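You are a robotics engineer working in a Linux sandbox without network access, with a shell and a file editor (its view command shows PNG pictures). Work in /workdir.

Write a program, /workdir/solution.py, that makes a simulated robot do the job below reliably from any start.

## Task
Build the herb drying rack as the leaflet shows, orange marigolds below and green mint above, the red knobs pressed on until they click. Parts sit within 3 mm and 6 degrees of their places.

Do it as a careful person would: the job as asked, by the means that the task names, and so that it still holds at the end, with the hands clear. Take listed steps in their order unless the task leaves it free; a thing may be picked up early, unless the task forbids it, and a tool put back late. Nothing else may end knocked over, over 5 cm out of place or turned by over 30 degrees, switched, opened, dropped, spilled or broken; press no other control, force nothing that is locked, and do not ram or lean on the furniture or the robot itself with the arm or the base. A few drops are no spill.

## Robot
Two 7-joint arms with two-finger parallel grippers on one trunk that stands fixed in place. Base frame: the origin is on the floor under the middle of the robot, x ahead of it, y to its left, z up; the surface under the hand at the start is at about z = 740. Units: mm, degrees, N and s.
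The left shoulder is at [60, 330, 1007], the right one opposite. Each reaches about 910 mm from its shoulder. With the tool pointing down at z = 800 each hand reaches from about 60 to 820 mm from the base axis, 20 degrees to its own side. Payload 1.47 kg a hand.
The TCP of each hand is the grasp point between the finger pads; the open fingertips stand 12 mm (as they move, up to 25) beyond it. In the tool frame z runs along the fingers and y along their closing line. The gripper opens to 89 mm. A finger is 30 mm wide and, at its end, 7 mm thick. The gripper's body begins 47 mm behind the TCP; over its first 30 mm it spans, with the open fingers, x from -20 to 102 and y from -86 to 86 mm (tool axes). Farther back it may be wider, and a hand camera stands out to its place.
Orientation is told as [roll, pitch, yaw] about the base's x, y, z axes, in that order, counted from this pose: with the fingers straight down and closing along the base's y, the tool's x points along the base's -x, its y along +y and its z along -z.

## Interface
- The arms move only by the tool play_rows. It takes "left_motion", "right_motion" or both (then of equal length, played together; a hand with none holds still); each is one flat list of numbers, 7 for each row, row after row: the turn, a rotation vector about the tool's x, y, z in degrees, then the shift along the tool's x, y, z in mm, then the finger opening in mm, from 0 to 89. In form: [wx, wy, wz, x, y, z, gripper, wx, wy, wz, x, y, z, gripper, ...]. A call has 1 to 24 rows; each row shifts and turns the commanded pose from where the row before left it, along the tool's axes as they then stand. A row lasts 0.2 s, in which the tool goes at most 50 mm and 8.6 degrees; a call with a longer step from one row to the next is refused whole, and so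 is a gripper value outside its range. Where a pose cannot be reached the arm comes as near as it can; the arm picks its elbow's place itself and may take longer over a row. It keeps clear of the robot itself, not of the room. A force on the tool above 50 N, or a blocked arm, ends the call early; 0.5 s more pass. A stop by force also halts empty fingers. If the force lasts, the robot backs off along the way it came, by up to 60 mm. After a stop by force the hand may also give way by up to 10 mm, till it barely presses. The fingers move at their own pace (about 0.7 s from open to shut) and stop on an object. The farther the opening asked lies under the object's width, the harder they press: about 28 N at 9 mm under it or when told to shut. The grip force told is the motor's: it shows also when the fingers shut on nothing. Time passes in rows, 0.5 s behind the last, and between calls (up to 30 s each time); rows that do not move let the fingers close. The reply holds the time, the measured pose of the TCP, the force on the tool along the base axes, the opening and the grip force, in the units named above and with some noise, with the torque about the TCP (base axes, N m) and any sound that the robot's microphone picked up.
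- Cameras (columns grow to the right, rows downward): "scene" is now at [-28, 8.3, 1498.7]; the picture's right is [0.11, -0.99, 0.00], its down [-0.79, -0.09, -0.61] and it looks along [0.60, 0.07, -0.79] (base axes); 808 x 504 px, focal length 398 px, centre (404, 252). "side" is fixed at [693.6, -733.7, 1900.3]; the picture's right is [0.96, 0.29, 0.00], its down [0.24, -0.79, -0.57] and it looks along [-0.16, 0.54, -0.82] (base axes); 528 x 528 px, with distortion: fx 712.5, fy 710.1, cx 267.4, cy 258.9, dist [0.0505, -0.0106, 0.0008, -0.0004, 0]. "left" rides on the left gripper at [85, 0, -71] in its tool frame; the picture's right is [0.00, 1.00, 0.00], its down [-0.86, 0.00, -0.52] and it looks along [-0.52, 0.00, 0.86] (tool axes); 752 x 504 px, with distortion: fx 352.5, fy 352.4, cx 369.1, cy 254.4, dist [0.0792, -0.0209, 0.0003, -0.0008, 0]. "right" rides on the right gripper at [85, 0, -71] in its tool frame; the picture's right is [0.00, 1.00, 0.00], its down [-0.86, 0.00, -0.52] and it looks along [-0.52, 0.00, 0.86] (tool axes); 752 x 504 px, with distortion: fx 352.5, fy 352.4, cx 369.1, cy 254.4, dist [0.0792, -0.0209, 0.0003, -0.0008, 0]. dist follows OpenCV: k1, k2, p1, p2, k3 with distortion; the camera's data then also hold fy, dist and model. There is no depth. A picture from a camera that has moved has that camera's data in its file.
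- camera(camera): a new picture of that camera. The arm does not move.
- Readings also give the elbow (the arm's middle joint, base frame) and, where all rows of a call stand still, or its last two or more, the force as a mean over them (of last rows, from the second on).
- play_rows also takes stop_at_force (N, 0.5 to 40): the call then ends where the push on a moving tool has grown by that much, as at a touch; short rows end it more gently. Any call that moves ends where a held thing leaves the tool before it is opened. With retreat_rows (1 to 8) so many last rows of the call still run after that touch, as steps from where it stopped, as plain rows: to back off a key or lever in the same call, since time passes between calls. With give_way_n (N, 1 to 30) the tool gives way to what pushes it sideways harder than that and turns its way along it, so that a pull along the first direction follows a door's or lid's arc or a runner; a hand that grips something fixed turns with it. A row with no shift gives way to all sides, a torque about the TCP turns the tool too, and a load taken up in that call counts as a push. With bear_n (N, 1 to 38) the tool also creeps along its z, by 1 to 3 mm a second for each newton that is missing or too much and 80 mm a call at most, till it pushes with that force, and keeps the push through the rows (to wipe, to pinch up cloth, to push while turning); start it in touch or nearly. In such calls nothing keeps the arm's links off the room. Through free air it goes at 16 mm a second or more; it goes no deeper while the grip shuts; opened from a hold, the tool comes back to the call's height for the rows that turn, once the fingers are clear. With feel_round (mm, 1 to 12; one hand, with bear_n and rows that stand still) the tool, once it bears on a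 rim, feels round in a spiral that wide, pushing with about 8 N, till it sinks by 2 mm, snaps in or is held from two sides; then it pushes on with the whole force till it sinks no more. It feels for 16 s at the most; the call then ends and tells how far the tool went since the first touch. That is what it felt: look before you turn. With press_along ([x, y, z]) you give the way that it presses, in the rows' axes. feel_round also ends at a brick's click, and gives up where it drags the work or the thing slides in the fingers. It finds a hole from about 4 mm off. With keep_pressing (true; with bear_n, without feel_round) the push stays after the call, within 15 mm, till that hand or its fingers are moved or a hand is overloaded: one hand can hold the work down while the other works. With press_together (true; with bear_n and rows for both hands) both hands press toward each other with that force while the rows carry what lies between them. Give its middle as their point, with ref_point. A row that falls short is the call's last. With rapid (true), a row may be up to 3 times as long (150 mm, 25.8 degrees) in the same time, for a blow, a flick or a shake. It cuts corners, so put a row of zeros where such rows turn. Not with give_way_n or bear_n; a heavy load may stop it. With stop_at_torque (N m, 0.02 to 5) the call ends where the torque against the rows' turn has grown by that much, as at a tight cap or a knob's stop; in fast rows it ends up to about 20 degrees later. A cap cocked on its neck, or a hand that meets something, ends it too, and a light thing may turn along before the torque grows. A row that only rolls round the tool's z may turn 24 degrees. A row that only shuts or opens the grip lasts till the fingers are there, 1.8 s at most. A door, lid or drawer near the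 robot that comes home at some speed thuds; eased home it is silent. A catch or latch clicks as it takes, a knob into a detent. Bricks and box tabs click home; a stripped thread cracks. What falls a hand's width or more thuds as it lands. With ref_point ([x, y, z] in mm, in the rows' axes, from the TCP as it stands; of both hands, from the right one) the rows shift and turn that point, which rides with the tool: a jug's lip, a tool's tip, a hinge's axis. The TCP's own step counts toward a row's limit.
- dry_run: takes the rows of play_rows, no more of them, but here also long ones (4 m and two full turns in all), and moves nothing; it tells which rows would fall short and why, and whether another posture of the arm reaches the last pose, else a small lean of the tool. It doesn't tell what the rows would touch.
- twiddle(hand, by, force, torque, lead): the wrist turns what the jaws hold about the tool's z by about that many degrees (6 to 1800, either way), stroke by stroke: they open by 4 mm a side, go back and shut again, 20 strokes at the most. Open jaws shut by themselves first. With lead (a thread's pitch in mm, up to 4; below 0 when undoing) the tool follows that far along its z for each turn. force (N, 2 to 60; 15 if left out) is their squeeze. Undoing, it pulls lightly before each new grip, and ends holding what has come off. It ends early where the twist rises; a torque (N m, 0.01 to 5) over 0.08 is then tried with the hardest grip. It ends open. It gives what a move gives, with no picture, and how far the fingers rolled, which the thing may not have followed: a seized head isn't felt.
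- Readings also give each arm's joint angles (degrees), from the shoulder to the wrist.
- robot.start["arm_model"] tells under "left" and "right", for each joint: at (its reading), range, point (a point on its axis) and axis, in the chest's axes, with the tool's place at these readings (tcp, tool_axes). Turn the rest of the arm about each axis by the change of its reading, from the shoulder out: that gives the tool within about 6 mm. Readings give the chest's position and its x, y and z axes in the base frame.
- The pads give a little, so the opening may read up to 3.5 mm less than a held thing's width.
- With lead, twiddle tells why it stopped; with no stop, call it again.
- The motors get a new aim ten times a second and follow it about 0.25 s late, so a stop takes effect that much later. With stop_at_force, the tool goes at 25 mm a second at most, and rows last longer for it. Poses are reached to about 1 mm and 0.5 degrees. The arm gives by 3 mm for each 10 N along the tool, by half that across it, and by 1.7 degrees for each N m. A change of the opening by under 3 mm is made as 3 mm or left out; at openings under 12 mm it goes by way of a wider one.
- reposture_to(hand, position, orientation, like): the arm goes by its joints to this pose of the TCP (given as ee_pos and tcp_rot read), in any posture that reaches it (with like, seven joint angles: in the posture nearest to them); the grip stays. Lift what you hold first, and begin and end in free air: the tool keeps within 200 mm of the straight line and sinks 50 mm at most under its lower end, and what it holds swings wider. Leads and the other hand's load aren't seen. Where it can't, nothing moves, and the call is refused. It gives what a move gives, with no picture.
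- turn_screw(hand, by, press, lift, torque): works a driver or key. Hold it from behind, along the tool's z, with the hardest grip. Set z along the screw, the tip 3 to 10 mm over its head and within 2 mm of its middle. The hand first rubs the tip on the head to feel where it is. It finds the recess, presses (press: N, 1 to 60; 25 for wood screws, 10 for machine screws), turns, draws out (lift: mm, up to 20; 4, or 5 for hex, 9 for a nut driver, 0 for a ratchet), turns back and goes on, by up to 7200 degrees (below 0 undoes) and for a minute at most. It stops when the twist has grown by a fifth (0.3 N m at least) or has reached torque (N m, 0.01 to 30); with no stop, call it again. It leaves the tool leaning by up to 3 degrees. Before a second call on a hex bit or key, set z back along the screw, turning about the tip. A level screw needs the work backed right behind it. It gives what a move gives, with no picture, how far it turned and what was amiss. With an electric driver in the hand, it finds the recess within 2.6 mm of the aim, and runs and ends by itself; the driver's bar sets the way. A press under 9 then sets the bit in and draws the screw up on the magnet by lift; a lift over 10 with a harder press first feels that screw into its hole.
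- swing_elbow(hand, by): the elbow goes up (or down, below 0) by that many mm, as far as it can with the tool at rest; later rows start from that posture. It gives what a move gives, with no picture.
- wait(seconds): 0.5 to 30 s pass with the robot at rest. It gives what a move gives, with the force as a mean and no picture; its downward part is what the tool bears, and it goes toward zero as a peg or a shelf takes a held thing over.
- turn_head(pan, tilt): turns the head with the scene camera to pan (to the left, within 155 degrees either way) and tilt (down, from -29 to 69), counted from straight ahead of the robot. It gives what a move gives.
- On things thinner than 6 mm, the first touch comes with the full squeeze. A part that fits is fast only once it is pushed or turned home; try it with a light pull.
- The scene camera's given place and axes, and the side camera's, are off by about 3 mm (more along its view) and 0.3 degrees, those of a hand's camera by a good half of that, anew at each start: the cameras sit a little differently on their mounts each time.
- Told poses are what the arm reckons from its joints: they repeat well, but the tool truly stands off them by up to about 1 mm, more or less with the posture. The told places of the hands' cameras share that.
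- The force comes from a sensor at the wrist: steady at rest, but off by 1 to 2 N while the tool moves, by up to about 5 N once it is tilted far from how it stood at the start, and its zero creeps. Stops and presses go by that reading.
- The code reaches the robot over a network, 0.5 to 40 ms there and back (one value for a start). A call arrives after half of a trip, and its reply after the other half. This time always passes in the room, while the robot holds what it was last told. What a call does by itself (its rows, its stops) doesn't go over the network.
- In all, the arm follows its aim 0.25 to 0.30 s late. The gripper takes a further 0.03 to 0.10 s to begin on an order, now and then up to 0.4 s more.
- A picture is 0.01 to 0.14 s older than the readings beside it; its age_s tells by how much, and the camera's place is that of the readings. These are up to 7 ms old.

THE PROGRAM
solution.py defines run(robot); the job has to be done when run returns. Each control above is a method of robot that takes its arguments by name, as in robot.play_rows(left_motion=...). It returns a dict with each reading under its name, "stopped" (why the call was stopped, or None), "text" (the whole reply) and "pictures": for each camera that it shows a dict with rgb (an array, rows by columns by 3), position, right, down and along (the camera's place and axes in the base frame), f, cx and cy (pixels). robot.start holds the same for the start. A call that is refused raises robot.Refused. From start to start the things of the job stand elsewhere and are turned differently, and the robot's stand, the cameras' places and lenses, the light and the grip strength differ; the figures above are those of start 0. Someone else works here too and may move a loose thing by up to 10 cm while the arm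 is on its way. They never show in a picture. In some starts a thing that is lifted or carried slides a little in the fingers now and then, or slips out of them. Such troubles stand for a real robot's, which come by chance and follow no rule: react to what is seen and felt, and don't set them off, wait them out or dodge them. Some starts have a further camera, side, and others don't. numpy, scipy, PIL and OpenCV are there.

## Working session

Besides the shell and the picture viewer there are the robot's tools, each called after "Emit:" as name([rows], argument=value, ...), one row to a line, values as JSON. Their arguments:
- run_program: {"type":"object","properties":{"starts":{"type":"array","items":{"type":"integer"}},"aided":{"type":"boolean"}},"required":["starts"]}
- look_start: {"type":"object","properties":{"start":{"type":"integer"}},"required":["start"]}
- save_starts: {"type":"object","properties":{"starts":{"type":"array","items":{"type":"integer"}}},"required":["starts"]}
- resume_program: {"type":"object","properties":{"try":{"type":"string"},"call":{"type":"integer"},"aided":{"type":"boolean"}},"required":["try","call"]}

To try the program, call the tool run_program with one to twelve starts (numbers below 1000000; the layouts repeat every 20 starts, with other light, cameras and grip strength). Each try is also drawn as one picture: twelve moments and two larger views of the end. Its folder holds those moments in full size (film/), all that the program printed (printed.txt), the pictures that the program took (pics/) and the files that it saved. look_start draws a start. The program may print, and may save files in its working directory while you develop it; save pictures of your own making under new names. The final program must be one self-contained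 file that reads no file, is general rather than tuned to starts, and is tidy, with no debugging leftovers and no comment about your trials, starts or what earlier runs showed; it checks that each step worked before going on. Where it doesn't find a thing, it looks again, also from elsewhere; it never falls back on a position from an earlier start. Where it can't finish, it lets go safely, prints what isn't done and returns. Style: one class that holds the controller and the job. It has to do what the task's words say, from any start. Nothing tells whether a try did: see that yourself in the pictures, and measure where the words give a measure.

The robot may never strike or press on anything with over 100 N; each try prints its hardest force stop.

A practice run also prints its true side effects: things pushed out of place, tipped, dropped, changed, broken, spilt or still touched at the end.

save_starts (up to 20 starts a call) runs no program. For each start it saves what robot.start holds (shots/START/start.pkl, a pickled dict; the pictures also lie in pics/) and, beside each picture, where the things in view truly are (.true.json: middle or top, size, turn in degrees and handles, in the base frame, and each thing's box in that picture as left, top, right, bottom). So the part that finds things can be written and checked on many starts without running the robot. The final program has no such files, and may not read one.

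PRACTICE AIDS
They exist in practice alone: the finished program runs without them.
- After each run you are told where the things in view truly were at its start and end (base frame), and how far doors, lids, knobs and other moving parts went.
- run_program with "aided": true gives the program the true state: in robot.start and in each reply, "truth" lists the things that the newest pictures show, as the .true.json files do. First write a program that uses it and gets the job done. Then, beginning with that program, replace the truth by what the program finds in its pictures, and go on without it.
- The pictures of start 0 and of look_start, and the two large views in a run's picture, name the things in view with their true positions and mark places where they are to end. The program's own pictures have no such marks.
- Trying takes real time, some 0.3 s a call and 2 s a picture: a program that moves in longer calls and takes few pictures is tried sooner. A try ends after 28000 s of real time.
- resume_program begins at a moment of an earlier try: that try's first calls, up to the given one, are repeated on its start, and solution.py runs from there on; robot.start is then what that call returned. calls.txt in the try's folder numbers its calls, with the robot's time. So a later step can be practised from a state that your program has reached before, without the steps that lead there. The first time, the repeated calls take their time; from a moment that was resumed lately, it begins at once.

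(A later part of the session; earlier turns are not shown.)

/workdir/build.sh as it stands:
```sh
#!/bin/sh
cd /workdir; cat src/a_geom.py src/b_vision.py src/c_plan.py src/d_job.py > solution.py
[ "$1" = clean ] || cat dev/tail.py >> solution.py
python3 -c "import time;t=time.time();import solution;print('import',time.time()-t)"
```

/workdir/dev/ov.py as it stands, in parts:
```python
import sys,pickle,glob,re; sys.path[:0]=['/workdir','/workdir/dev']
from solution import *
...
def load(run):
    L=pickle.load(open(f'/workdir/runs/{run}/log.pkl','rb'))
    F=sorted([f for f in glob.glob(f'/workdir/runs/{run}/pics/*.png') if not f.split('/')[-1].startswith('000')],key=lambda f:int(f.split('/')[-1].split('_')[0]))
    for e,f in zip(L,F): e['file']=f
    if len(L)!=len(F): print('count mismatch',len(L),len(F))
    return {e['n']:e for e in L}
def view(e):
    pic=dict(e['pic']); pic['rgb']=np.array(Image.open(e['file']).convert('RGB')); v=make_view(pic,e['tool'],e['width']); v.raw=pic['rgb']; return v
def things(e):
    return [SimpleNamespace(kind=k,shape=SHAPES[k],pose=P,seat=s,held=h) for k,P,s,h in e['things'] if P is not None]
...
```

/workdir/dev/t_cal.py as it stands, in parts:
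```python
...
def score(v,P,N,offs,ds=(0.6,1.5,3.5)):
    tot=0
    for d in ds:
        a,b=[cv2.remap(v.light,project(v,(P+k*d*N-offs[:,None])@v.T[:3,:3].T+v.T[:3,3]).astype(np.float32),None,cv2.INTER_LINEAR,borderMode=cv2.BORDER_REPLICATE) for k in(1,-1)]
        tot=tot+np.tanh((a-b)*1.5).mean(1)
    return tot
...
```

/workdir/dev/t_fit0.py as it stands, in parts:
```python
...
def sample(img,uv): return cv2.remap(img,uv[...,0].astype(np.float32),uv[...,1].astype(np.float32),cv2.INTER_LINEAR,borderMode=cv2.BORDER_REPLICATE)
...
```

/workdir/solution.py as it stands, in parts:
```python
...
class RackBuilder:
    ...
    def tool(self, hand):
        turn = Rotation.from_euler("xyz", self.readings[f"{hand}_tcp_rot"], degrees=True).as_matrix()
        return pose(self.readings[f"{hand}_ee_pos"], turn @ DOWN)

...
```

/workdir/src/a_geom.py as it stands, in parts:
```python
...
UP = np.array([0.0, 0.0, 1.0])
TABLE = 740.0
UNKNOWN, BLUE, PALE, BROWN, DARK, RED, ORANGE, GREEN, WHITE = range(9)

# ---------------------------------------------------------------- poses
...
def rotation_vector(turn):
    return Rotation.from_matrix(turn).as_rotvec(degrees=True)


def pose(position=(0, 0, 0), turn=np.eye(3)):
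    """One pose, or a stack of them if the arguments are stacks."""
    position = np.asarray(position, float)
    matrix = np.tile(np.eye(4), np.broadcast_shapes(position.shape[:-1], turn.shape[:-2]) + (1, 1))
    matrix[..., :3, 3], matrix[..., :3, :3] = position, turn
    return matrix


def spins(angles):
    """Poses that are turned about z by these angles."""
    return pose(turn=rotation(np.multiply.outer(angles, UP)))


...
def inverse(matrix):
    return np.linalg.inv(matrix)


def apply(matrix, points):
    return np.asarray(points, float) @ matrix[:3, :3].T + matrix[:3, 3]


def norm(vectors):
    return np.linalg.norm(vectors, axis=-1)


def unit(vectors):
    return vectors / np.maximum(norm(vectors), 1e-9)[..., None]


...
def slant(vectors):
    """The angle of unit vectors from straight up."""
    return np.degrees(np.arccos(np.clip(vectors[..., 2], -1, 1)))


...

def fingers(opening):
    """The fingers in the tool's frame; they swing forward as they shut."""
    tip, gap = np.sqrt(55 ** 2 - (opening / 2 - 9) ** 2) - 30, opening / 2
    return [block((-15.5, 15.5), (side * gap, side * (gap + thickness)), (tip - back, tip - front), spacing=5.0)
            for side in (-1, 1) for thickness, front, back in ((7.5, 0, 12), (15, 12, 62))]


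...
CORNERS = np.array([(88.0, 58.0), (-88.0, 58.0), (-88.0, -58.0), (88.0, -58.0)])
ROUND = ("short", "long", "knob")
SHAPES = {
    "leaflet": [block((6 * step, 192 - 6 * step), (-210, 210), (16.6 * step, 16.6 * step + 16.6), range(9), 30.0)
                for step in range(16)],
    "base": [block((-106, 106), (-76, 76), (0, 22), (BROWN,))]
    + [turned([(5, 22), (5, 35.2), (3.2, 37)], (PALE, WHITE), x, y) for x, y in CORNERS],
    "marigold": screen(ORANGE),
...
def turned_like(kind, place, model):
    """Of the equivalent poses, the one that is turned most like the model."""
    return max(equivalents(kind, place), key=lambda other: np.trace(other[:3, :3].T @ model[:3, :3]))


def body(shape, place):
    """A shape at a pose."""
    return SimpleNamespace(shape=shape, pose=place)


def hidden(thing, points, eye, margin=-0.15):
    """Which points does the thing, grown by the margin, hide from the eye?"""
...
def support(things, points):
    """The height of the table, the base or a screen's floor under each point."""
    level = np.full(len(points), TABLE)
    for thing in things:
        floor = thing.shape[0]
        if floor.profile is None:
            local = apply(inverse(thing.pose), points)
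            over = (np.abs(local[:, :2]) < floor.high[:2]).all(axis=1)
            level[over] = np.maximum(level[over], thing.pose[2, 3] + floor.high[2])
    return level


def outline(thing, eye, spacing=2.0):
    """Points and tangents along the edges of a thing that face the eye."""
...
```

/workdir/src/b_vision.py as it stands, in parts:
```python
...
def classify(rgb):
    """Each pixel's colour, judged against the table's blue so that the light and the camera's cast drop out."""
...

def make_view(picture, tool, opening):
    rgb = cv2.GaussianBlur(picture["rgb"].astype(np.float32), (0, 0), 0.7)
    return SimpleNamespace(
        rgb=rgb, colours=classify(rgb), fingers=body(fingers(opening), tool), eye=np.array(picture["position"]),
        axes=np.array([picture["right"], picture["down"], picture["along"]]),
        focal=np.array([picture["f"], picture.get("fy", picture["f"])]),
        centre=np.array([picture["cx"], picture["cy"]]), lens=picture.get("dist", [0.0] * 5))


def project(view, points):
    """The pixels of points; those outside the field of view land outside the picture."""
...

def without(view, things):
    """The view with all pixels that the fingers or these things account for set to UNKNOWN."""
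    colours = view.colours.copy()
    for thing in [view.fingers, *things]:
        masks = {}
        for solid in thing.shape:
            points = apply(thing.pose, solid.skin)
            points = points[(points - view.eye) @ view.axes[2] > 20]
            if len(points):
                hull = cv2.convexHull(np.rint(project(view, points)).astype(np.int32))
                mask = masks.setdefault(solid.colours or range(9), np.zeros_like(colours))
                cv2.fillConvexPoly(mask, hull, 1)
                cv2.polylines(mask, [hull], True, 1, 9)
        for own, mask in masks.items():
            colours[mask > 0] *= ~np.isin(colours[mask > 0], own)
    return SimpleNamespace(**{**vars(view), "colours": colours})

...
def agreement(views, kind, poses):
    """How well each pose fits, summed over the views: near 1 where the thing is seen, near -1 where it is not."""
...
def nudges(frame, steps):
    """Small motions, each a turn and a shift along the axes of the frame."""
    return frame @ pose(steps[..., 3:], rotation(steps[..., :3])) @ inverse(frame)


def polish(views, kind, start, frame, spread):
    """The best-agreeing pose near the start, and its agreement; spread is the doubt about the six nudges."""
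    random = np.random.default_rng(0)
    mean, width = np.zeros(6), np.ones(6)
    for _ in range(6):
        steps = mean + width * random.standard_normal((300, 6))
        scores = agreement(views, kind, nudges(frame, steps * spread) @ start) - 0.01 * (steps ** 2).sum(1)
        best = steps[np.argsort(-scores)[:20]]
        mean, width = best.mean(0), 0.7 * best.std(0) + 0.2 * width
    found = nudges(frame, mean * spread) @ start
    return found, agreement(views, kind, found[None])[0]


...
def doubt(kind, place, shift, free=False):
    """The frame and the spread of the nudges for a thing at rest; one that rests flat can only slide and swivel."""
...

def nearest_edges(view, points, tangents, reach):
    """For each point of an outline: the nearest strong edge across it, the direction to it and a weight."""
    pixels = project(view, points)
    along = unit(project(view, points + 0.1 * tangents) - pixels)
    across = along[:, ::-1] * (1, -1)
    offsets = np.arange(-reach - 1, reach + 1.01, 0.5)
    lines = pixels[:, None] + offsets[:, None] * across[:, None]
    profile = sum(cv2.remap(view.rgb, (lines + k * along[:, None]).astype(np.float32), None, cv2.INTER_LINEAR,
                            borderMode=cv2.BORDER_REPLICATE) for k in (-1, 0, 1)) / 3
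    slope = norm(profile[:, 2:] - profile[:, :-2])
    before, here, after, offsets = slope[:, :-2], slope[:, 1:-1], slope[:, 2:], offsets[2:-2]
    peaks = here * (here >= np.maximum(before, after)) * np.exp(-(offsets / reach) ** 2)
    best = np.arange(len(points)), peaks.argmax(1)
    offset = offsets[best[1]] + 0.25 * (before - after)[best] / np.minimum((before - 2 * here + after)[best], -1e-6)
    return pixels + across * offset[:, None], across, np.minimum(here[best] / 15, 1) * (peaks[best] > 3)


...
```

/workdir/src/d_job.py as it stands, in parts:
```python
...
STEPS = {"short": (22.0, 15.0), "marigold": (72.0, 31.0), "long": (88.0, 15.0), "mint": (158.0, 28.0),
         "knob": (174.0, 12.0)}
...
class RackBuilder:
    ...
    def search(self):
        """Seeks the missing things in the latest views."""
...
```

```bash
cd /workdir && cp -r src src_v1 && python3 - <<'E'
import re
p='src/a_geom.py'; s=open(p).read()
s=s.replace('''def fingers(opening):
    """The fingers in the tool's frame; they swing forward as they shut."""
    tip, gap = np.sqrt(55 ** 2 - (opening / 2 - 9) ** 2) - 30, opening / 2
''','''def fingertip(opening):
    """How far the fingertips stand beyond the TCP; they swing forward as they shut."""
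    return np.sqrt(55 ** 2 - (opening / 2 - 9) ** 2) - 30


def fingers(opening):
    """The fingers in the tool's frame."""
    tip, gap = fingertip(opening), opening / 2
''')
s=s.replace('''        floor = thing.shape[0]
        if floor.profile is None:
            local = apply(inverse(thing.pose), points)
''','''        if thing.kind in FLAT:
            floor, local = thing.shape[0], apply(inverse(thing.pose), points)
''')
s=s.replace('''ROUND = ("short", "long", "knob")
''','''ROUND, FLAT = ("short", "long", "knob"), ("base", "marigold", "mint")
''')
s=s.replace('''def body(shape, place):''','''def misfit(kind, place, goal):
    """How far a part is off its goal: sideways, upward and in tilt."""
    off = inverse(goal) @ place
    corners = np.c_[CORNERS, np.zeros(4)] * (kind in FLAT)
    aside = min(norm((apply(off, corners) - side * corners)[:, :2]).max() for side in (-1, 1))
    return aside, off[2, 3], slant(off[:3, 2])


def body(shape, place):''')
open(p,'w').write(s)

p='src/b_vision.py'; s=open(p).read()
s=s.replace('''def make_view(picture, tool, opening):
    rgb = cv2.GaussianBlur(picture["rgb"].astype(np.float32), (0, 0), 0.7)
    return SimpleNamespace(
        rgb=rgb, colours=classify(rgb), fingers=body(fingers(opening), tool), eye=np.array(picture["position"]),
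''','''def make_view(picture, tool, opening, mount=(0, 0, 0)):
    """A hand camera's picture with what is needed to read it; mount is the error of the camera's told place."""
    rgb = cv2.GaussianBlur(picture["rgb"].astype(np.float32), (0, 0), 0.7)
    return SimpleNamespace(
        rgb=rgb, colours=classify(rgb), fingers=body(fingers(opening), tool),
        eye=picture["position"] + tool[:3, :3] @ mount,
''')
s=s.replace('''def without(view, things):''','''def sample(view, pixels):
    return cv2.remap(view.rgb, pixels.astype(np.float32), None, cv2.INTER_LINEAR, borderMode=cv2.BORDER_REPLICATE)


def climb(score, size, rounds=6):
    """The vector that scores best, sought among those with numbers of about 1 or less."""
    random = np.random.default_rng(0)
    mean, width = np.zeros(size), np.ones(size)
    for _ in range(rounds):
        steps = mean + width * random.standard_normal((300, size))
        best = steps[np.argsort(0.01 * (steps ** 2).sum(1) - score(steps))[:20]]
        mean, width = best.mean(0), 0.7 * best.std(0) + 0.2 * width
    return mean


def mount_error(view):
    """How far the camera sits off its told place, along the tool's axes; the dark, wide open fingers show it."""
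    # Edges of a finger, as two ends and the way out of the finger.
    edges = np.array([((-14.1, 44.4, -22), (-14.1, 44.4, 8), (-1, 0, 0)), ((-10, 44.4, 10.1), (10, 44.4, 10.1), UP),
                      ((15, 47.5, 10.2), (15, 51, 10.2), UP), ((15, 52.1, 8.7), (15, 52.1, 2), (0, 1, 0)),
                      ((15, 52.7, -4), (15, 52.7, -16), (0, 1, 0))])
    first, last, outward = np.vstack([edges, edges * (1, -1, 1)]).transpose(1, 0, 2)
    points = np.linspace(first, last, 10)

    def light(errors, out):
        spots = apply(view.fingers.pose, (points + out * outward).reshape(-1, 3) - errors[:, None])
        return np.log(sample(view, project(view, spots)).mean(2) + 6)

    return 3 * climb(lambda steps: sum(np.tanh(1.5 * (light(3 * steps, out) - light(3 * steps, -out))).mean(1)
                                       for out in (0.6, 1.5, 3.5)), 3, rounds=10)


def without(view, things):''')
a=s.index('    random = np.random.default_rng(0)\n    mean, width = np.zeros(6)'); b=s.index('    return found, agreement(views, kind, found[None])[0]')
s=s[:a]+'''    best = climb(lambda steps: agreement(views, kind, nudges(frame, steps * spread) @ start), 6)
    found = nudges(frame, best * spread) @ start
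'''+s[b:]
a=s.index('def nearest_edges'); 
s=s[:a]+'''def visible_edges(view, pieces, others):
    """The points of the pieces' outlines that the view should show, and the way across the outline in the picture."""
    points, tangents = map(np.vstack, zip(*(outline(piece, view.eye) for piece in pieces)))
    pixels = project(view, points)
    seen = ((pixels > 4) & (pixels < np.array(view.colours.shape[::-1]) - 5)).all(axis=1)
    for thing, margin in [(piece, -0.15) for piece in pieces] + [(other, 1.0) for other in [view.fingers, *others]]:
        seen[seen] = ~hidden(thing, points[seen], view.eye, margin)
    along = unit(project(view, points + 0.1 * tangents) - pixels)
    return points[seen], along[seen, ::-1] * (1, -1)


def nearest_edges(view, pixels, across, reach):
    """For each pixel of an outline: the nearest strong edge across it, and a weight."""
    offsets = np.arange(-reach - 1, reach + 1.01, 0.5)
    lines = pixels[:, None] + offsets[:, None] * across[:, None]
    profile = sum(sample(view, lines + across[:, None, ::-1] * (k, -k)) for k in (-1, 0, 1)) / 3
    slope = norm(profile[:, 2:] - profile[:, :-2])
    before, here, after, offsets = slope[:, :-2], slope[:, 1:-1], slope[:, 2:], offsets[2:-2]
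    peaks = here * (here >= np.maximum(before, after)) * np.exp(-(offsets / reach) ** 2)
    best = np.arange(len(pixels)), peaks.argmax(1)
    offset = offsets[best[1]] + 0.25 * (before - after)[best] / np.minimum((before - 2 * here + after)[best], -1e-6)
    return pixels + across * offset[:, None], np.minimum(here[best] / 15, 1) * (peaks[best] > 3)


def refine(view, pieces, others, frame, spread, steps, reaches=(3, 2), focus=None):
    """Draws the nudged pieces' edges onto the nearest ones in the view; those near the focus point count most.

    Gives the motion and the share of the edges that then match."""
    for reach in reaches:
        motion = nudges(frame, steps * spread)
        points, across = visible_edges(view, [body(piece.shape, motion @ piece.pose) for piece in pieces], others)
        if len(points) < 12:
            return np.eye(4), 0.0
        edges, weights = nearest_edges(view, project(view, points), across, reach)
        points = apply(inverse(motion), points)
        care = np.ones(len(points)) if focus is None else 0.15 + np.exp(-(norm(points - focus) / 35) ** 2)
        for _ in range(4):
            trials = nudges(frame, (steps + np.vstack([np.zeros(6), 0.01 * np.eye(6)])) * spread)
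            misses = np.array([((project(view, apply(trial, points)) - edges) * across).sum(1) for trial in trials])
            slopes, misses = (misses[1:] - misses[0]) / 0.01, misses[0]
            trust = care * weights / (1 + (4 * misses / reach) ** 2) * 100 / max(care.sum(), 25)
            steps = steps - np.linalg.solve(slopes * trust @ slopes.T + np.eye(6), slopes * trust @ misses + steps)
    return nudges(frame, steps * spread), np.average((np.abs(misses) < 1.2) & (weights > 0), weights=care)


def fit_edges(view, pieces, others, frame, spread):
    """The motion that best lays the pieces' edges on those in the view, and the share of them that then match."""
    points, across = visible_edges(view, pieces, others)
    if len(points) < 12:
        return np.eye(4), 0.0
    points, across = points[::len(points) // 300 + 1], across[::len(points) // 300 + 1]

    def contrast(steps):
        motions = nudges(frame, steps * spread)
        pixels = project(view, points @ motions[:, :3, :3].transpose(0, 2, 1) + motions[:, None, :3, 3])
        return sum(np.minimum(norm(sample(view, pixels + out * across) - sample(view, pixels - out * across)) / 40, 1)
                   for out in (1.5, 4)).mean(1)

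    return max(refine(view, pieces, others, frame, spread, np.zeros(6), (9, 5, 3, 2)),
               refine(view, pieces, others, frame, spread, climb(contrast, 6), (5, 3, 2)), key=lambda fit: fit[1])


def fit_resting(view, kind, place, others):
    """The pose of a resting thing and the share of its edges that match.

    The told poses are a little off, so a flat-resting thing may seem raised or tilted; that is undone."""
    frame, spread = doubt(kind, place, 2.5)
    motion, share = fit_edges(view, [body(SHAPES[kind], place)], others, frame,
                              np.maximum(spread, (0.2, 0.2, 0, 0, 0, 1)))
    step = inverse(frame) @ motion @ frame
    steps = np.r_[rotation_vector(step[:3, :3]), step[:3, 3]]
    return nudges(frame, steps * (spread > 0.1)) @ place, share

'''
open(p,'w').write(s)
E
cat > /tmp/t1.py <<'E'
import sys,pickle,json,glob,time; sys.path[:0]=['/workdir','/workdir/dev']
from solution import *
from PIL import Image
for run in sorted(glob.glob('/workdir/runs/0[01][09]_start*')):
    print(run, sorted(glob.glob(run+'/pics/000_*')))
    print(json.load(open(run+'/pics/000_left.json')))
    L=pickle.load(open(run+'/log.pkl','rb')); print(L[5]['truth'][:2]); break
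E
./build.sh clean; python3 /tmp/t1.py
```

```text
import 0.8501744270324707
/workdir/runs/009_start0 ['/workdir/runs/009_start0/pics/000_left.json', '/workdir/runs/009_start0/pics/000_left.png', '/workdir/runs/009_start0/pics/000_right.json', '/workdir/runs/009_start0/pics/000_right.png', '/workdir/runs/009_start0/pics/000_scene.json', '/workdir/runs/009_start0/pics/000_scene.png', '/workdir/runs/009_start0/pics/000_side.json', '/workdir/runs/009_start0/pics/000_side.png']
{'position': [344.9, 318.2, 1093.6], 'right': [-0.001, 1.0, -0.0004], 'down': [0.8558, 0.0011, 0.5174], 'along': [0.5174, 0.0003, -0.8558], 'f': 352.5, 'cx': 369.1, 'cy': 254.4, 'fy': 352.4, 'dist': [0.0792, -0.0209, 0.0003, -0.0008, 0], 'model': 'radial', 'age_s': 0.048}
[{'name': 'drying rack base', 'centre': [609.0, 178.0, 758.0], 'size': [212.0, 152.0, 37.0], 'yaw': 120.0, 'tilt': 0, 'foot_top_z': [740.0, 777.0]}, {'name': 'marigold screen', 'centre': [727.0, 424.0, 753.0], 'size': [200.0, 140.0, 26.0], 'yaw': 161.0, 'tilt': 0, 'foot_top_z': [740.0, 766.0], 'handles': [[727.0, 424.0, 759.0]]}]
```

```bash
cd /workdir && python3 - <<'E'
s=open('dev/ov.py').read()
s=s.replace('''    if len(L)!=len(F)''','''    M={}
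    for h in('left','right'):
        pic=json.load(open(f'/workdir/runs/{run}/pics/000_{h}.json')); pic['rgb']=np.array(Image.open(f'/workdir/runs/{run}/pics/000_{h}.png').convert('RGB'))
        st=pickle.load(open(f"/workdir/shots/{int(run.split('start')[1])%20}/start.pkl",'rb'))
        e=[e for e in L if e['hand']==h]
        if not e: continue
        e=e[0]; cam=lambda p:pose(p['position'],np.array([p['right'],p['down'],p['along']]).T)
        T=cam(pic)@inverse(cam(e['pic']))@e['tool']
        M[h]=mount_error(make_view(pic,T,89))
    for e in L: e['mount']=M[e['hand']]
    if len(L)!=len(F)''').replace("import sys,pickle,glob,re;","import sys,pickle,glob,re,json;").replace("make_view(pic,e['tool'],e['width'])","make_view(pic,e['tool'],e['width'],e['mount'])")
open('dev/ov.py','w').write(s)
E
cat > dev/t_rack.py <<'E'
import sys,time; sys.path[:0]=['/workdir','/workdir/dev']
from ov import *
np.set_printoptions(precision=1,suppress=True,linewidth=200)
rng=np.random.default_rng(1); sig=float(sys.argv[1])
for run in sys.argv[2:]:
    L=load(run); print(run,{e['hand']:e['mount'] for e in L.values()}); R=[]
    for n,e in L.items():
        T=things(e); held=[t for t in T if t.held]; base=[t for t in T if t.kind=='base']; tb=[t for t in e['truth'] if t['name']=='drying rack base']
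        if not held or not base or norm(held[0].pose[:2,3]-base[0].pose[:2,3])>115 or n>110: continue
        base=base[0]; k=held[0].kind; lv,dep=STEPS[k]
        if not dep+20<held[0].pose[2,3]-TABLE-lv<dep+60: continue
        pieces=[t for t in T if t.seat or t is base]; others=[t for t in T if not(t.seat or t is base)]
        v=view(e); off=min([pose((x,y,lv)) for x,y in(CORNERS if k in ROUND else[(0,0)])],key=lambda o:norm((base.pose@o-held[0].pose)[:2,3]))
        res=[]
        for tr in range(4):
            P=nudges(base.pose,rng.standard_normal(6)*(0,0,sig/3,sig,sig,0)*(tr>0)); frame=P@base.pose@off; t0=time.time()
            ps=[body(p.shape,P@p.pose) for p in pieces]; spread=np.array([.2,.2,1,3,3,1.])
            m,sh=fit_edges(v,ps,others,frame,spread)
            m2,sh2=refine(v,[body(p.shape,m@p.pose) for p in ps],others,m@frame,.4*spread,np.zeros(6),focus=frame[:3,3] if k in ROUND else None)
            res.append(np.r_[(m2@m@frame)[:3,3],sh,sh2]); dt=time.time()-t0
        res=np.array(res); tp=None
        if tb:
            B=turned_like('base',pose((*tb[0]['centre'][:2],TABLE))@spins(tb[0]['yaw']),base.pose); tp=(B@off)[:3,3]
        dev=norm(res[:,:3]-res[0,:3])
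        print(' ',n,k,e['hand'][0],'npts',len(visible_edges(v,pieces,others)[0]),'err',None if tp is None else res[0,:3]-tp,'dev',dev[1:],'sh',np.round(res[:,3]*100),np.round(res[:,4]*100),f'{dt:.1f}s')
E
python3 dev/t_rack.py 4 010_start3 010_start6 2>&1 | head -60
```

```text
010_start3 {'left': array([-3.7,  1.2,  2.9]), 'right': array([ 1. , -0.9, -2.3])}
  6 short l npts 158 err [-0.4 -0.3 -0.6] dev [0.  0.1 0.1] sh [84. 86. 85. 84.] [90. 91. 90. 90.] 0.2s
  11 short l npts 120 err [-1.8  0.6 -0.9] dev [0.1 0.  0. ] sh [92. 92. 92. 92.] [92. 92. 92. 92.] 0.2s
  16 short r npts 139 err [-0.4  0.7 -1.2] dev [ 0.  10.2  0.5] sh [91. 91. 36. 47.] [91. 91. 39. 85.] 0.2s
  26 short l npts 92 err [-2.2 -1.1 -0.7] dev [0. 0. 0.] sh [89. 88. 89. 89.] [85. 85. 85. 87.] 0.1s
  31 short l npts 96 err [-2.1 -1.1 -0.9] dev [0. 0. 0.] sh [91. 91. 91. 91.] [87. 85. 85. 85.] 0.1s
  33 short l npts 94 err [-2.2 -1.3 -0.7] dev [0.  0.  4.2] sh [90. 90. 88. 72.] [83. 83. 83. 63.] 0.1s
  41 short l npts 141 err [-0.9 -0.2 -0.6] dev [0.  0.1 0. ] sh [94. 94. 94. 93.] [97. 95. 95. 97.] 0.2s
010_start6 {'left': array([-0.5,  0.4, -2.3]), 'right': array([ 0.7,  1.1, -0.4])}
  3 short l npts 119 err [-0.1 -0.3 -0.2] dev [0.  0.2 0.2] sh [92. 91. 92. 91.] [89. 91. 88. 91.] 0.2s
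  8 short l npts 258 err [ 0.9  0.1 -0.5] dev [0.1 0.1 0. ] sh [91. 88. 92. 91.] [96. 97. 95. 96.] 0.2s
  13 short l npts 150 err [-1.1 -0.3 -1.4] dev [0. 0. 0.] sh [85. 85. 85. 85.] [93. 92. 94. 91.] 0.2s
  18 short l npts 224 err [ 0.7 -0.9 -1. ] dev [0.  0.2 0.1] sh [92. 92. 88. 90.] [88. 87. 87. 86.] 0.2s
  61 marigold l npts 254 err [ 0.7 -1.9  0.2] dev [5.1 1.8 0. ] sh [77. 53. 59. 78.] [77. 52. 57. 77.] 0.2s
  66 long l npts 620 err [ 1.7 -1.9 -0.2] dev [0.1 0.  0. ] sh [93. 92. 93. 92.] [93. 93. 93. 93.] 0.4s
  72 long l npts 428 err [ 2.3 -1.  -0.1] dev [0. 0. 0.] sh [93. 93. 93. 93.] [92. 92. 92. 92.] 0.3s
  77 long r npts 527 err [ 1.7 -1.4 -1.5] dev [0. 0. 0.] sh [84. 84. 85. 84.] [89. 88. 89. 88.] 0.4s
  86 long l npts 518 err [ 0.4 -1.1 -0.6] dev [0.  0.4 0. ] sh [92. 92. 79. 91.] [91. 91. 89. 90.] 0.3s
  92 mint r npts 0 err [ 0.8 -1.4  0. ] dev [1.3 6.2 4.4] sh [0. 0. 0. 0.] [0. 0. 0. 0.] 0.0s
  98 mint r npts 0 err [ 0.8 -1.4  0. ] dev [4.6 2.8 6.2] sh [0. 0. 0. 0.] [0. 0. 0. 0.] 0.0s
  104 mint r npts 0 err [ 0.8 -1.4  0. ] dev [5.1 3.5 3.7] sh [0. 0. 0. 0.] [0. 0. 0. 0.] 0.0s
  110 mint r npts 0 err [ 0.8 -1.4  0. ] dev [1.1 3.5 2.6] sh [0. 0. 0. 0.] [0. 0. 0. 0.] 0.0s
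```

```bash
cd /workdir && python3 - <<'E'
p='src/b_vision.py'; s=open(p).read()
s=s.replace('''def climb(score, size, rounds=6):
    """The vector that scores best, sought among those with numbers of about 1 or less."""
    random = np.random.default_rng(0)
    mean, width = np.zeros(size), np.ones(size)
''','''def climb(score, size, rounds=6, width=1.0):
    """The vector that scores best, sought among those with numbers of about that width or less."""
    mean = np.zeros(size)
''').replace("random.standard_normal((300, size))","RANDOM.standard_normal((300, size))")
s=s.replace('''    return max(refine(view, pieces, others, frame, spread, np.zeros(6), (9, 5, 3, 2)),
               refine(view, pieces, others, frame, spread, climb(contrast, 6), (5, 3, 2)), key=lambda fit: fit[1])
''','''    best = refine(view, pieces, others, frame, spread, np.zeros(6), (9, 5, 3, 2))
    for width in (0.7, 1.0, 1.3, 1.6, 2.0, 2.0):
        other = refine(view, pieces, others, frame, spread, climb(contrast, 6, width=width), (5, 3, 2))
        best = other if other[1] > best[1] + 0.02 * width else best
        if best[1] > 0.85:
            break
    return best
''')
open(p,'w').write(s)
p='src/a_geom.py'; s=open(p).read()
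s=s.replace("TABLE = 740.0\n","TABLE = 740.0\nRANDOM = np.random.default_rng(0)\n")
open(p,'w').write(s)
E
./build.sh clean; python3 dev/t_rack.py 5 010_start3 010_start6 010_start1 010_start2 010_start10 010_start12 009_start0 009_start1 > /tmp/o.txt 2>&1; python3 - <<'E'
import re,numpy as np
L=open('/tmp/o.txt').read().splitlines(); n=0
for l in L:
    m=re.search(r'dev \[(.*?)\] sh \[(.*?)\]',l)
    if not m: print(l); continue
    d=np.array(m[1].split(),float); sh=np.array(m[2].split(),float); n+=1
    if d.max()>1 or sh.min()<78: print(l)
print(n)
E
```

```text
import 0.5933115482330322
010_start3 {'left': array([-3.7,  1.2,  2.9]), 'right': array([ 1. , -0.9, -2.3])}
  16 short r npts 139 err [-0.4  0.7 -1.2] dev [0.  0.2 0.1] sh [91. 91. 91. 72.] [91. 92. 91. 90.] 0.6s
010_start6 {'left': array([-0.5,  0.5, -2.3]), 'right': array([ 0.7,  1.1, -0.4])}
  61 marigold l npts 255 err [ 0.7 -1.9  0.3] dev [9.9 0.  0. ] sh [77. 60. 77. 77.] [77. 59. 77. 77.] 0.9s
  86 long l npts 518 err [ 0.4 -1.1 -0.6] dev [0.  8.9 0.1] sh [91. 91. 65. 91.] [90. 91. 55. 90.] 0.3s
  92 mint r npts 0 err [ 0.8 -1.4  0. ] dev [1.6 7.8 5.5] sh [0. 0. 0. 0.] [0. 0. 0. 0.] 0.0s
  98 mint r npts 0 err [ 0.8 -1.4  0. ] dev [5.8 3.4 7.7] sh [0. 0. 0. 0.] [0. 0. 0. 0.] 0.0s
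  104 mint r npts 0 err [ 0.8 -1.4  0. ] dev [6.4 4.4 4.6] sh [0. 0. 0. 0.] [0. 0. 0. 0.] 0.0s
  110 mint r npts 0 err [ 0.8 -1.4  0. ] dev [1.3 4.4 3.3] sh [0. 0. 0. 0.] [0. 0. 0. 0.] 0.0s
010_start1 {'left': array([-0.5,  1.1, -2.3]), 'right': array([-1.5,  1. ,  3.5])}
  9 short r npts 222 err [0.5 0.4 0.5] dev [1.7 0.  0.6] sh [90. 71. 90. 86.] [88. 56. 88. 90.] 0.7s
  29 marigold l npts 264 err [-0.   1.4 -0.1] dev [0.  0.6 0. ] sh [65. 65. 66. 65.] [66. 66. 66. 66.] 0.9s
  34 long l npts 618 err [0.7 1.1 0.1] dev [0.5 0.1 0.2] sh [89. 70. 88. 87.] [80. 82. 81. 81.] 0.6s
  39 long l npts 403 err [-0.2  1.4 -0.3] dev [7. 0. 0.] sh [89. 55. 88. 89.] [86. 56. 87. 87.] 0.5s
010_start2 {'left': array([-1.3,  2. ,  0. ]), 'right': array([ 0.2,  3.2, -0.4])}
  11 short l npts 123 err [-0.  -1.  -0.4] dev [0.1 4.  0.1] sh [89. 91. 74. 89.] [90. 91. 57. 92.] 0.2s
  16 short l npts 220 err [ 1.  -0.5  1.2] dev [ 0.1  0.1 10.8] sh [84. 85. 84. 71.] [88. 89. 91. 56.] 0.9s
  27 marigold l npts 246 err [ 0.5 -0.5  1.4] dev [0. 0. 0.] sh [77. 78. 77. 77.] [80. 80. 79. 80.] 0.6s
  48 long l npts 372 err [ 1.1 -0.3  0.7] dev [ 0.   0.  15.5] sh [88. 88. 87. 53.] [91. 89. 90. 50.] 1.1s
010_start10 {'left': array([ 0.5, -0.5,  2.1]), 'right': array([ 0.3,  0.1, -1.7])}
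  17 short l npts 248 err [-0.1 -0.  -0.1] dev [0.1 0.  0.1] sh [76. 76. 77. 78.] [87. 87. 87. 86.] 1.0s
  36 marigold l npts 268 err [ 0.4 -0.4 -0.1] dev [0.1 0.1 0. ] sh [71. 71. 72. 70.] [70. 74. 73. 71.] 1.1s
  75 knob l npts 472 err [2.  1.1 0.5] dev [ 0.1 16.2  0.1] sh [88. 87. 45. 88.] [85. 84. 44. 85.] 0.3s
  81 knob l npts 279 err [-2.   1.9  1.2] dev [1.3 3.8 9.5] sh [56. 52. 47. 40.] [51. 44. 43. 39.] 1.0s
  87 knob l npts 270 err [-2.8  3.9 -0.5] dev [3.8 9.5 3.8] sh [54. 54. 47. 54.] [47. 53. 40. 52.] 1.0s
  93 knob l npts 272 err [-2.7  3.8 -0.5] dev [ 8.4 18.4  0.1] sh [56. 38. 44. 56.] [50. 39. 43. 47.] 1.0s
  99 knob l npts 273 err [-2.8  4.1 -0.4] dev [8.8 3.9 4.2] sh [58. 37. 54. 55.] [53. 39. 51. 56.] 0.9s
  105 knob l npts 274 err [-2.7  4.  -0.5] dev [0.  8.5 0.5] sh [55. 57. 34. 56.] [52. 53. 33. 50.] 1.1s
010_start12 {'left': array([-0.5, -0.8,  1.5]), 'right': array([ 2. ,  0.1, -3.3])}
  27 marigold l npts 275 err [ 0.3 -0.5 -0.6] dev [0. 0. 0.] sh [74. 75. 75. 75.] [76. 76. 76. 75.] 0.8s
  48 long r npts 335 err [ 1.6  0.  -0.6] dev [0.  0.  0.6] sh [87. 88. 87. 75.] [88. 89. 89. 85.] 0.9s
009_start0 {'left': array([-2. , -0.4,  0.7]), 'right': array([-1.3,  0. ,  0.8])}
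  8 short l npts 109 err [ 0.3 -0.3 -0.2] dev [2.  0.1 0. ] sh [79. 80. 79. 79.] [96. 94. 96. 95.] 0.5s
  44 marigold l npts 257 err [ 1.1  1.  -0. ] dev [0.  0.  0.1] sh [76. 76. 77. 75.] [76. 76. 77. 76.] 0.7s
  65 long l npts 444 err [ 0.2  0.  -0. ] dev [0.  0.  5.5] sh [86. 85. 85. 48.] [88. 89. 88. 44.] 1.3s
  95 knob l npts 880 err [ 0.9 -0.2  0.1] dev [4.7 0.  0.2] sh [79. 56. 79. 70.] [86. 54. 85. 87.] 1.4s
009_start1 {'left': array([-0.4,  0.8, -2.6]), 'right': array([-1. ,  0.9,  3.5])}
101
```

```bash
cd /workdir && python3 - <<'E'
import pickle
for i in range(20):
    s=pickle.load(open(f'shots/{i}/start.pkl','rb')); print(i,s['left_joint angles'],s['right_joint angles'],s['chest position'],s['left_grip_width'])
E
sed -n 176,192p runs/010_start6/printed.txt | cut -c1-220; cat dev/t_plan.py
```

```text
0 [75.3, -44.6, -54.2, 126.1, -35.0, 84.9, -145.8] [45.8, -15.2, -7.7, 114.3, -2.0, 80.7, -141.2] [-0.1, -0.1, 1007.1] 88.8
1 [-59.2, -37.6, 44.5, 129.6, 25.7, 80.3, 154.0] [26.8, 3.8, 9.3, 107.5, -0.5, 68.7, -143.6] [0.1, 0.1, 1006.9] 88.8
2 [68.0, -27.2, -56.6, 122.0, -23.1, 74.8, -159.1] [28.6, -5.3, 1.0, 116.1, 0.1, 69.3, -150.4] [-0.1, -0.0, 1006.9] 88.8
3 [-24.1, -12.0, 7.3, 119.5, 1.6, 72.5, 162.5] [28.8, 5.5, 8.9, 103.2, -0.9, 71.4, -142.1] [-0.1, -0.1, 1007.0] 88.9
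4 [52.7, -32.2, -42.7, 130.6, -22.0, 75.3, -159.3] [26.4, -1.7, 5.6, 113.6, 0.2, 68.1, -148.1] [-0.3, 0.1, 1006.9] 88.9
5 [106.3, -45.2, -81.2, 105.8, -44.8, 85.0, -146.2] [54.5, -10.5, -25.3, 117.6, -4.7, 71.7, -149.1] [0.1, -0.2, 1007.0] 88.8
6 [82.0, -45.5, -45.4, 123.7, -30.6, 91.5, -134.3] [46.0, -15.1, -7.9, 113.3, -2.1, 81.7, -141.3] [0.2, -0.3, 1007.2] 88.9
7 [38.1, -20.3, -15.3, 121.5, -5.4, 78.2, -155.2] [83.6, -17.0, -52.7, 124.2, -14.6, 67.0, -142.1] [-0.1, -0.0, 1007.0] 88.9
8 [14.8, 2.2, 12.5, 107.0, -0.5, 70.8, -152.5] [80.0, -34.7, -44.6, 116.5, -23.5, 89.8, -138.9] [-0.1, -0.1, 1007.1] 88.9
9 [39.3, -15.5, -14.0, 115.6, -3.7, 79.5, -153.4] [79.1, -35.6, -47.6, 126.7, -26.0, 80.1, -137.8] [-0.1, 0.1, 1007.0] 88.7
10 [28.3, -21.1, -19.2, 125.9, -7.1, 74.3, -167.7] [83.7, -26.5, -49.2, 117.3, -20.1, 81.3, -139.3] [-0.1, 0.1, 1006.7] 88.8
11 [68.5, -26.8, -48.9, 117.3, -20.1, 81.6, -154.1] [60.6, -24.9, -22.6, 120.9, -9.1, 82.4, -138.7] [0.1, 0.1, 1007.1] 88.7
12 [39.2, -15.2, -13.8, 114.4, -3.6, 80.4, -153.5] [91.0, -43.0, -54.9, 115.5, -34.0, 92.2, -136.7] [-0.0, 0.1, 1007.0] 88.7
13 [36.5, -25.5, -16.6, 127.3, -7.2, 77.4, -156.9] [48.0, -18.8, -11.1, 119.1, -3.7, 79.3, -141.9] [0.2, 0.2, 1006.8] 88.7
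14 [39.7, -14.9, -14.2, 118.0, -3.7, 76.4, -153.1] [75.5, -40.2, -44.4, 127.5, -27.0, 84.2, -138.4] [0.0, 0.1, 1007.0] 88.8
15 [-71.2, -21.2, 44.7, 123.0, 15.4, 72.9, 146.9] [38.0, -7.3, 3.5, 108.8, 0.5, 78.4, -138.6] [0.0, -0.1, 1006.9] 88.8
16 [39.7, -12.9, -13.6, 121.4, -3.2, 71.2, -152.5] [85.2, -23.0, -49.9, 113.3, -17.6, 82.3, -139.9] [0.2, 0.0, 1006.9] 88.7
17 [69.8, -28.0, -54.9, 116.3, -22.9, 81.3, -158.0] [52.1, -9.9, -24.2, 123.9, -4.4, 65.2, -149.9] [-0.0, 0.1, 1007.0] 88.7
18 [71.4, -21.2, -50.3, 116.5, -16.5, 77.9, -153.4] [81.7, -27.1, -49.9, 123.7, -21.1, 75.5, -139.3] [0.0, -0.0, 1007.0] 88.7
19 [39.4, -11.1, -13.2, 125.0, -2.7, 65.8, -152.5] [83.2, -21.0, -49.7, 117.3, -16.2, 77.2, -141.0] [-0.1, -0.0, 1007.0] 88.7
[325s r691 p77]   play right {'bear_n': 7} [563.5, 50.2, 898.4] F [-1.9, -0.8, 7.0] w 20.8 None None
[328s r693 p78]   load True [0.9, 0.43] grip [-0.1 -1.4 71.1] axis[0.7 0.4] ERR[ 0.5 -2.4 -0.7] tt0
[328s r693 p78]   push_on True left 2.0 xy [-0.4  0.8]
[331s r702 p79]   rack [0.86, 0.91] [561.6  49.5 826.1] sl0.1 yaw89.8 ERR[ 1.  -2.8 -1.9] tt0 dyaw-0.2
[331s r702 p79] SEATED long [0.86, 0.91, 0.92, 0.94] True ERR[-0.4 -2.5  0. ] tt0
[336s r712 p79] PLAN long [ 390.5 -101.8  740. ] seat left cost 1.3 to [677.6  49.  828. ] twist 68>69 lean 0>0 w21
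[341s r719 p80]   measure long True [0.99] [ 390.5 -102.4  740. ] sl0.0 yaw15.0 ERR[-0.5 -0.4  0. ] tt0
[345s r726 p81]   measure long True [0.99] [ 391.1 -101.4  740. ] sl0.0 yaw15.0 ERR[0.1 0.6 0. ] tt0
Trying again: the left hand does not get to where it should.
[356s r745 p82]   load True [0.84, 0.94] grip [-1.  -0.6 74.3] axis[0.5 0.2] ERR[-0.3 -0.1 -2.4] tt0
[362s r760 p82]   play left {'stop_at_force': 4} [391.7, -101.5, 812.5] F [0.2, 0.3, 1.1] w 20.8 stopped in row 13 (left hand): the force on the tool changed by as much as was asked; the commanded pose now lies on the ro
[367s r764 p83]   measure long True [1.0] [ 392.2 -101.2  740. ] sl0.0 yaw15.0 ERR[ 0.2 -0.2  0. ] tt0
[368s r770 p83] dry left hand would fall short: row 15, 16 (row 15: joint 1 at its end (1 is at the shoulder); short by 23.0 mm and 2.0 degrees; another posture of the arm reaches the last pose)
[368s r771 p83] dry left hand would fall short: row 15, 16 (row 15: joint 1 at its end (1 is at the shoulder); short by 23.0 mm and 3.0 degrees; another posture of the arm reaches the last pose)
[368s r773 p83] dry left hand would fall short: row 15, 16 (row 15: joint 1 at its end (1 is at the shoulder); short by 23.0 mm and 2.0 degrees; another posture of the arm reaches the last pose)
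[368s r774 p83] dry left hand would fall short: row 15, 16 (row 15: joint 1 at its end (1 is at the shoulder); short by 21.0 mm and 1.0 degrees; another posture of the arm reaches the last pose)
[368s r775 p83] PLAN long [ 392.2 -101.2  740. ] seat left cost 1.7 to [677.6  49.  828. ] twist 58>59 lean 15>15 w21
import sys,time,json,glob,pickle; sys.path[:0]=['.','dev']
from solution import *
import solution as S
class Fake:
    class Refused(Exception): pass
for i in map(int,sys.argv[1:]):
    r=Fake(); r.start=pickle.load(open(f'shots/{i}/start.pkl','rb')); b=RackBuilder(r)
    T={}
    for f in glob.glob(f'shots/{i}/pics/*.true.json'):
        for t in json.load(open(f))['things']:
            if t['name'] in S._KIND: T[(S._KIND[t['name']],*t['centre'][:2])]=t
    b.search()
    for th in b.things:
        k=next((k for k in T if k[0]==th.kind),None)
        if k:
            t=T.pop(k); th.pose=pose((*k[1:],TABLE))@spins(t['yaw']+90*(th.kind=='leaflet'))@pose((-96*(th.kind=='leaflet'),0,0))
    b.area=Delaunay([t.pose[:2,3] for t in b.known() if t.kind!='leaflet'])
    b.reaches=lambda *a:True; b.find=lambda w:None
    def pick(part,plan): b.cur=part; b.busy=plan.hand; b.aims[plan.hand]=plan.put
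    def insert(seat,end): b.cur.seat=seat; b.put_rack(b.base.pose)
    def set_down(p): b.cur.pose=p
    b.pick,b.insert,b.set_down=pick,insert,set_down; b.present_twist=lambda h:twist(h,b.aims[h])
    print('=====',i)
    for n in range(30):
        if not b.open_seats(): break
        try: b.advance(b.open_seats()[0].kind)
        except LookupError as e: print('FAIL',e); break
```

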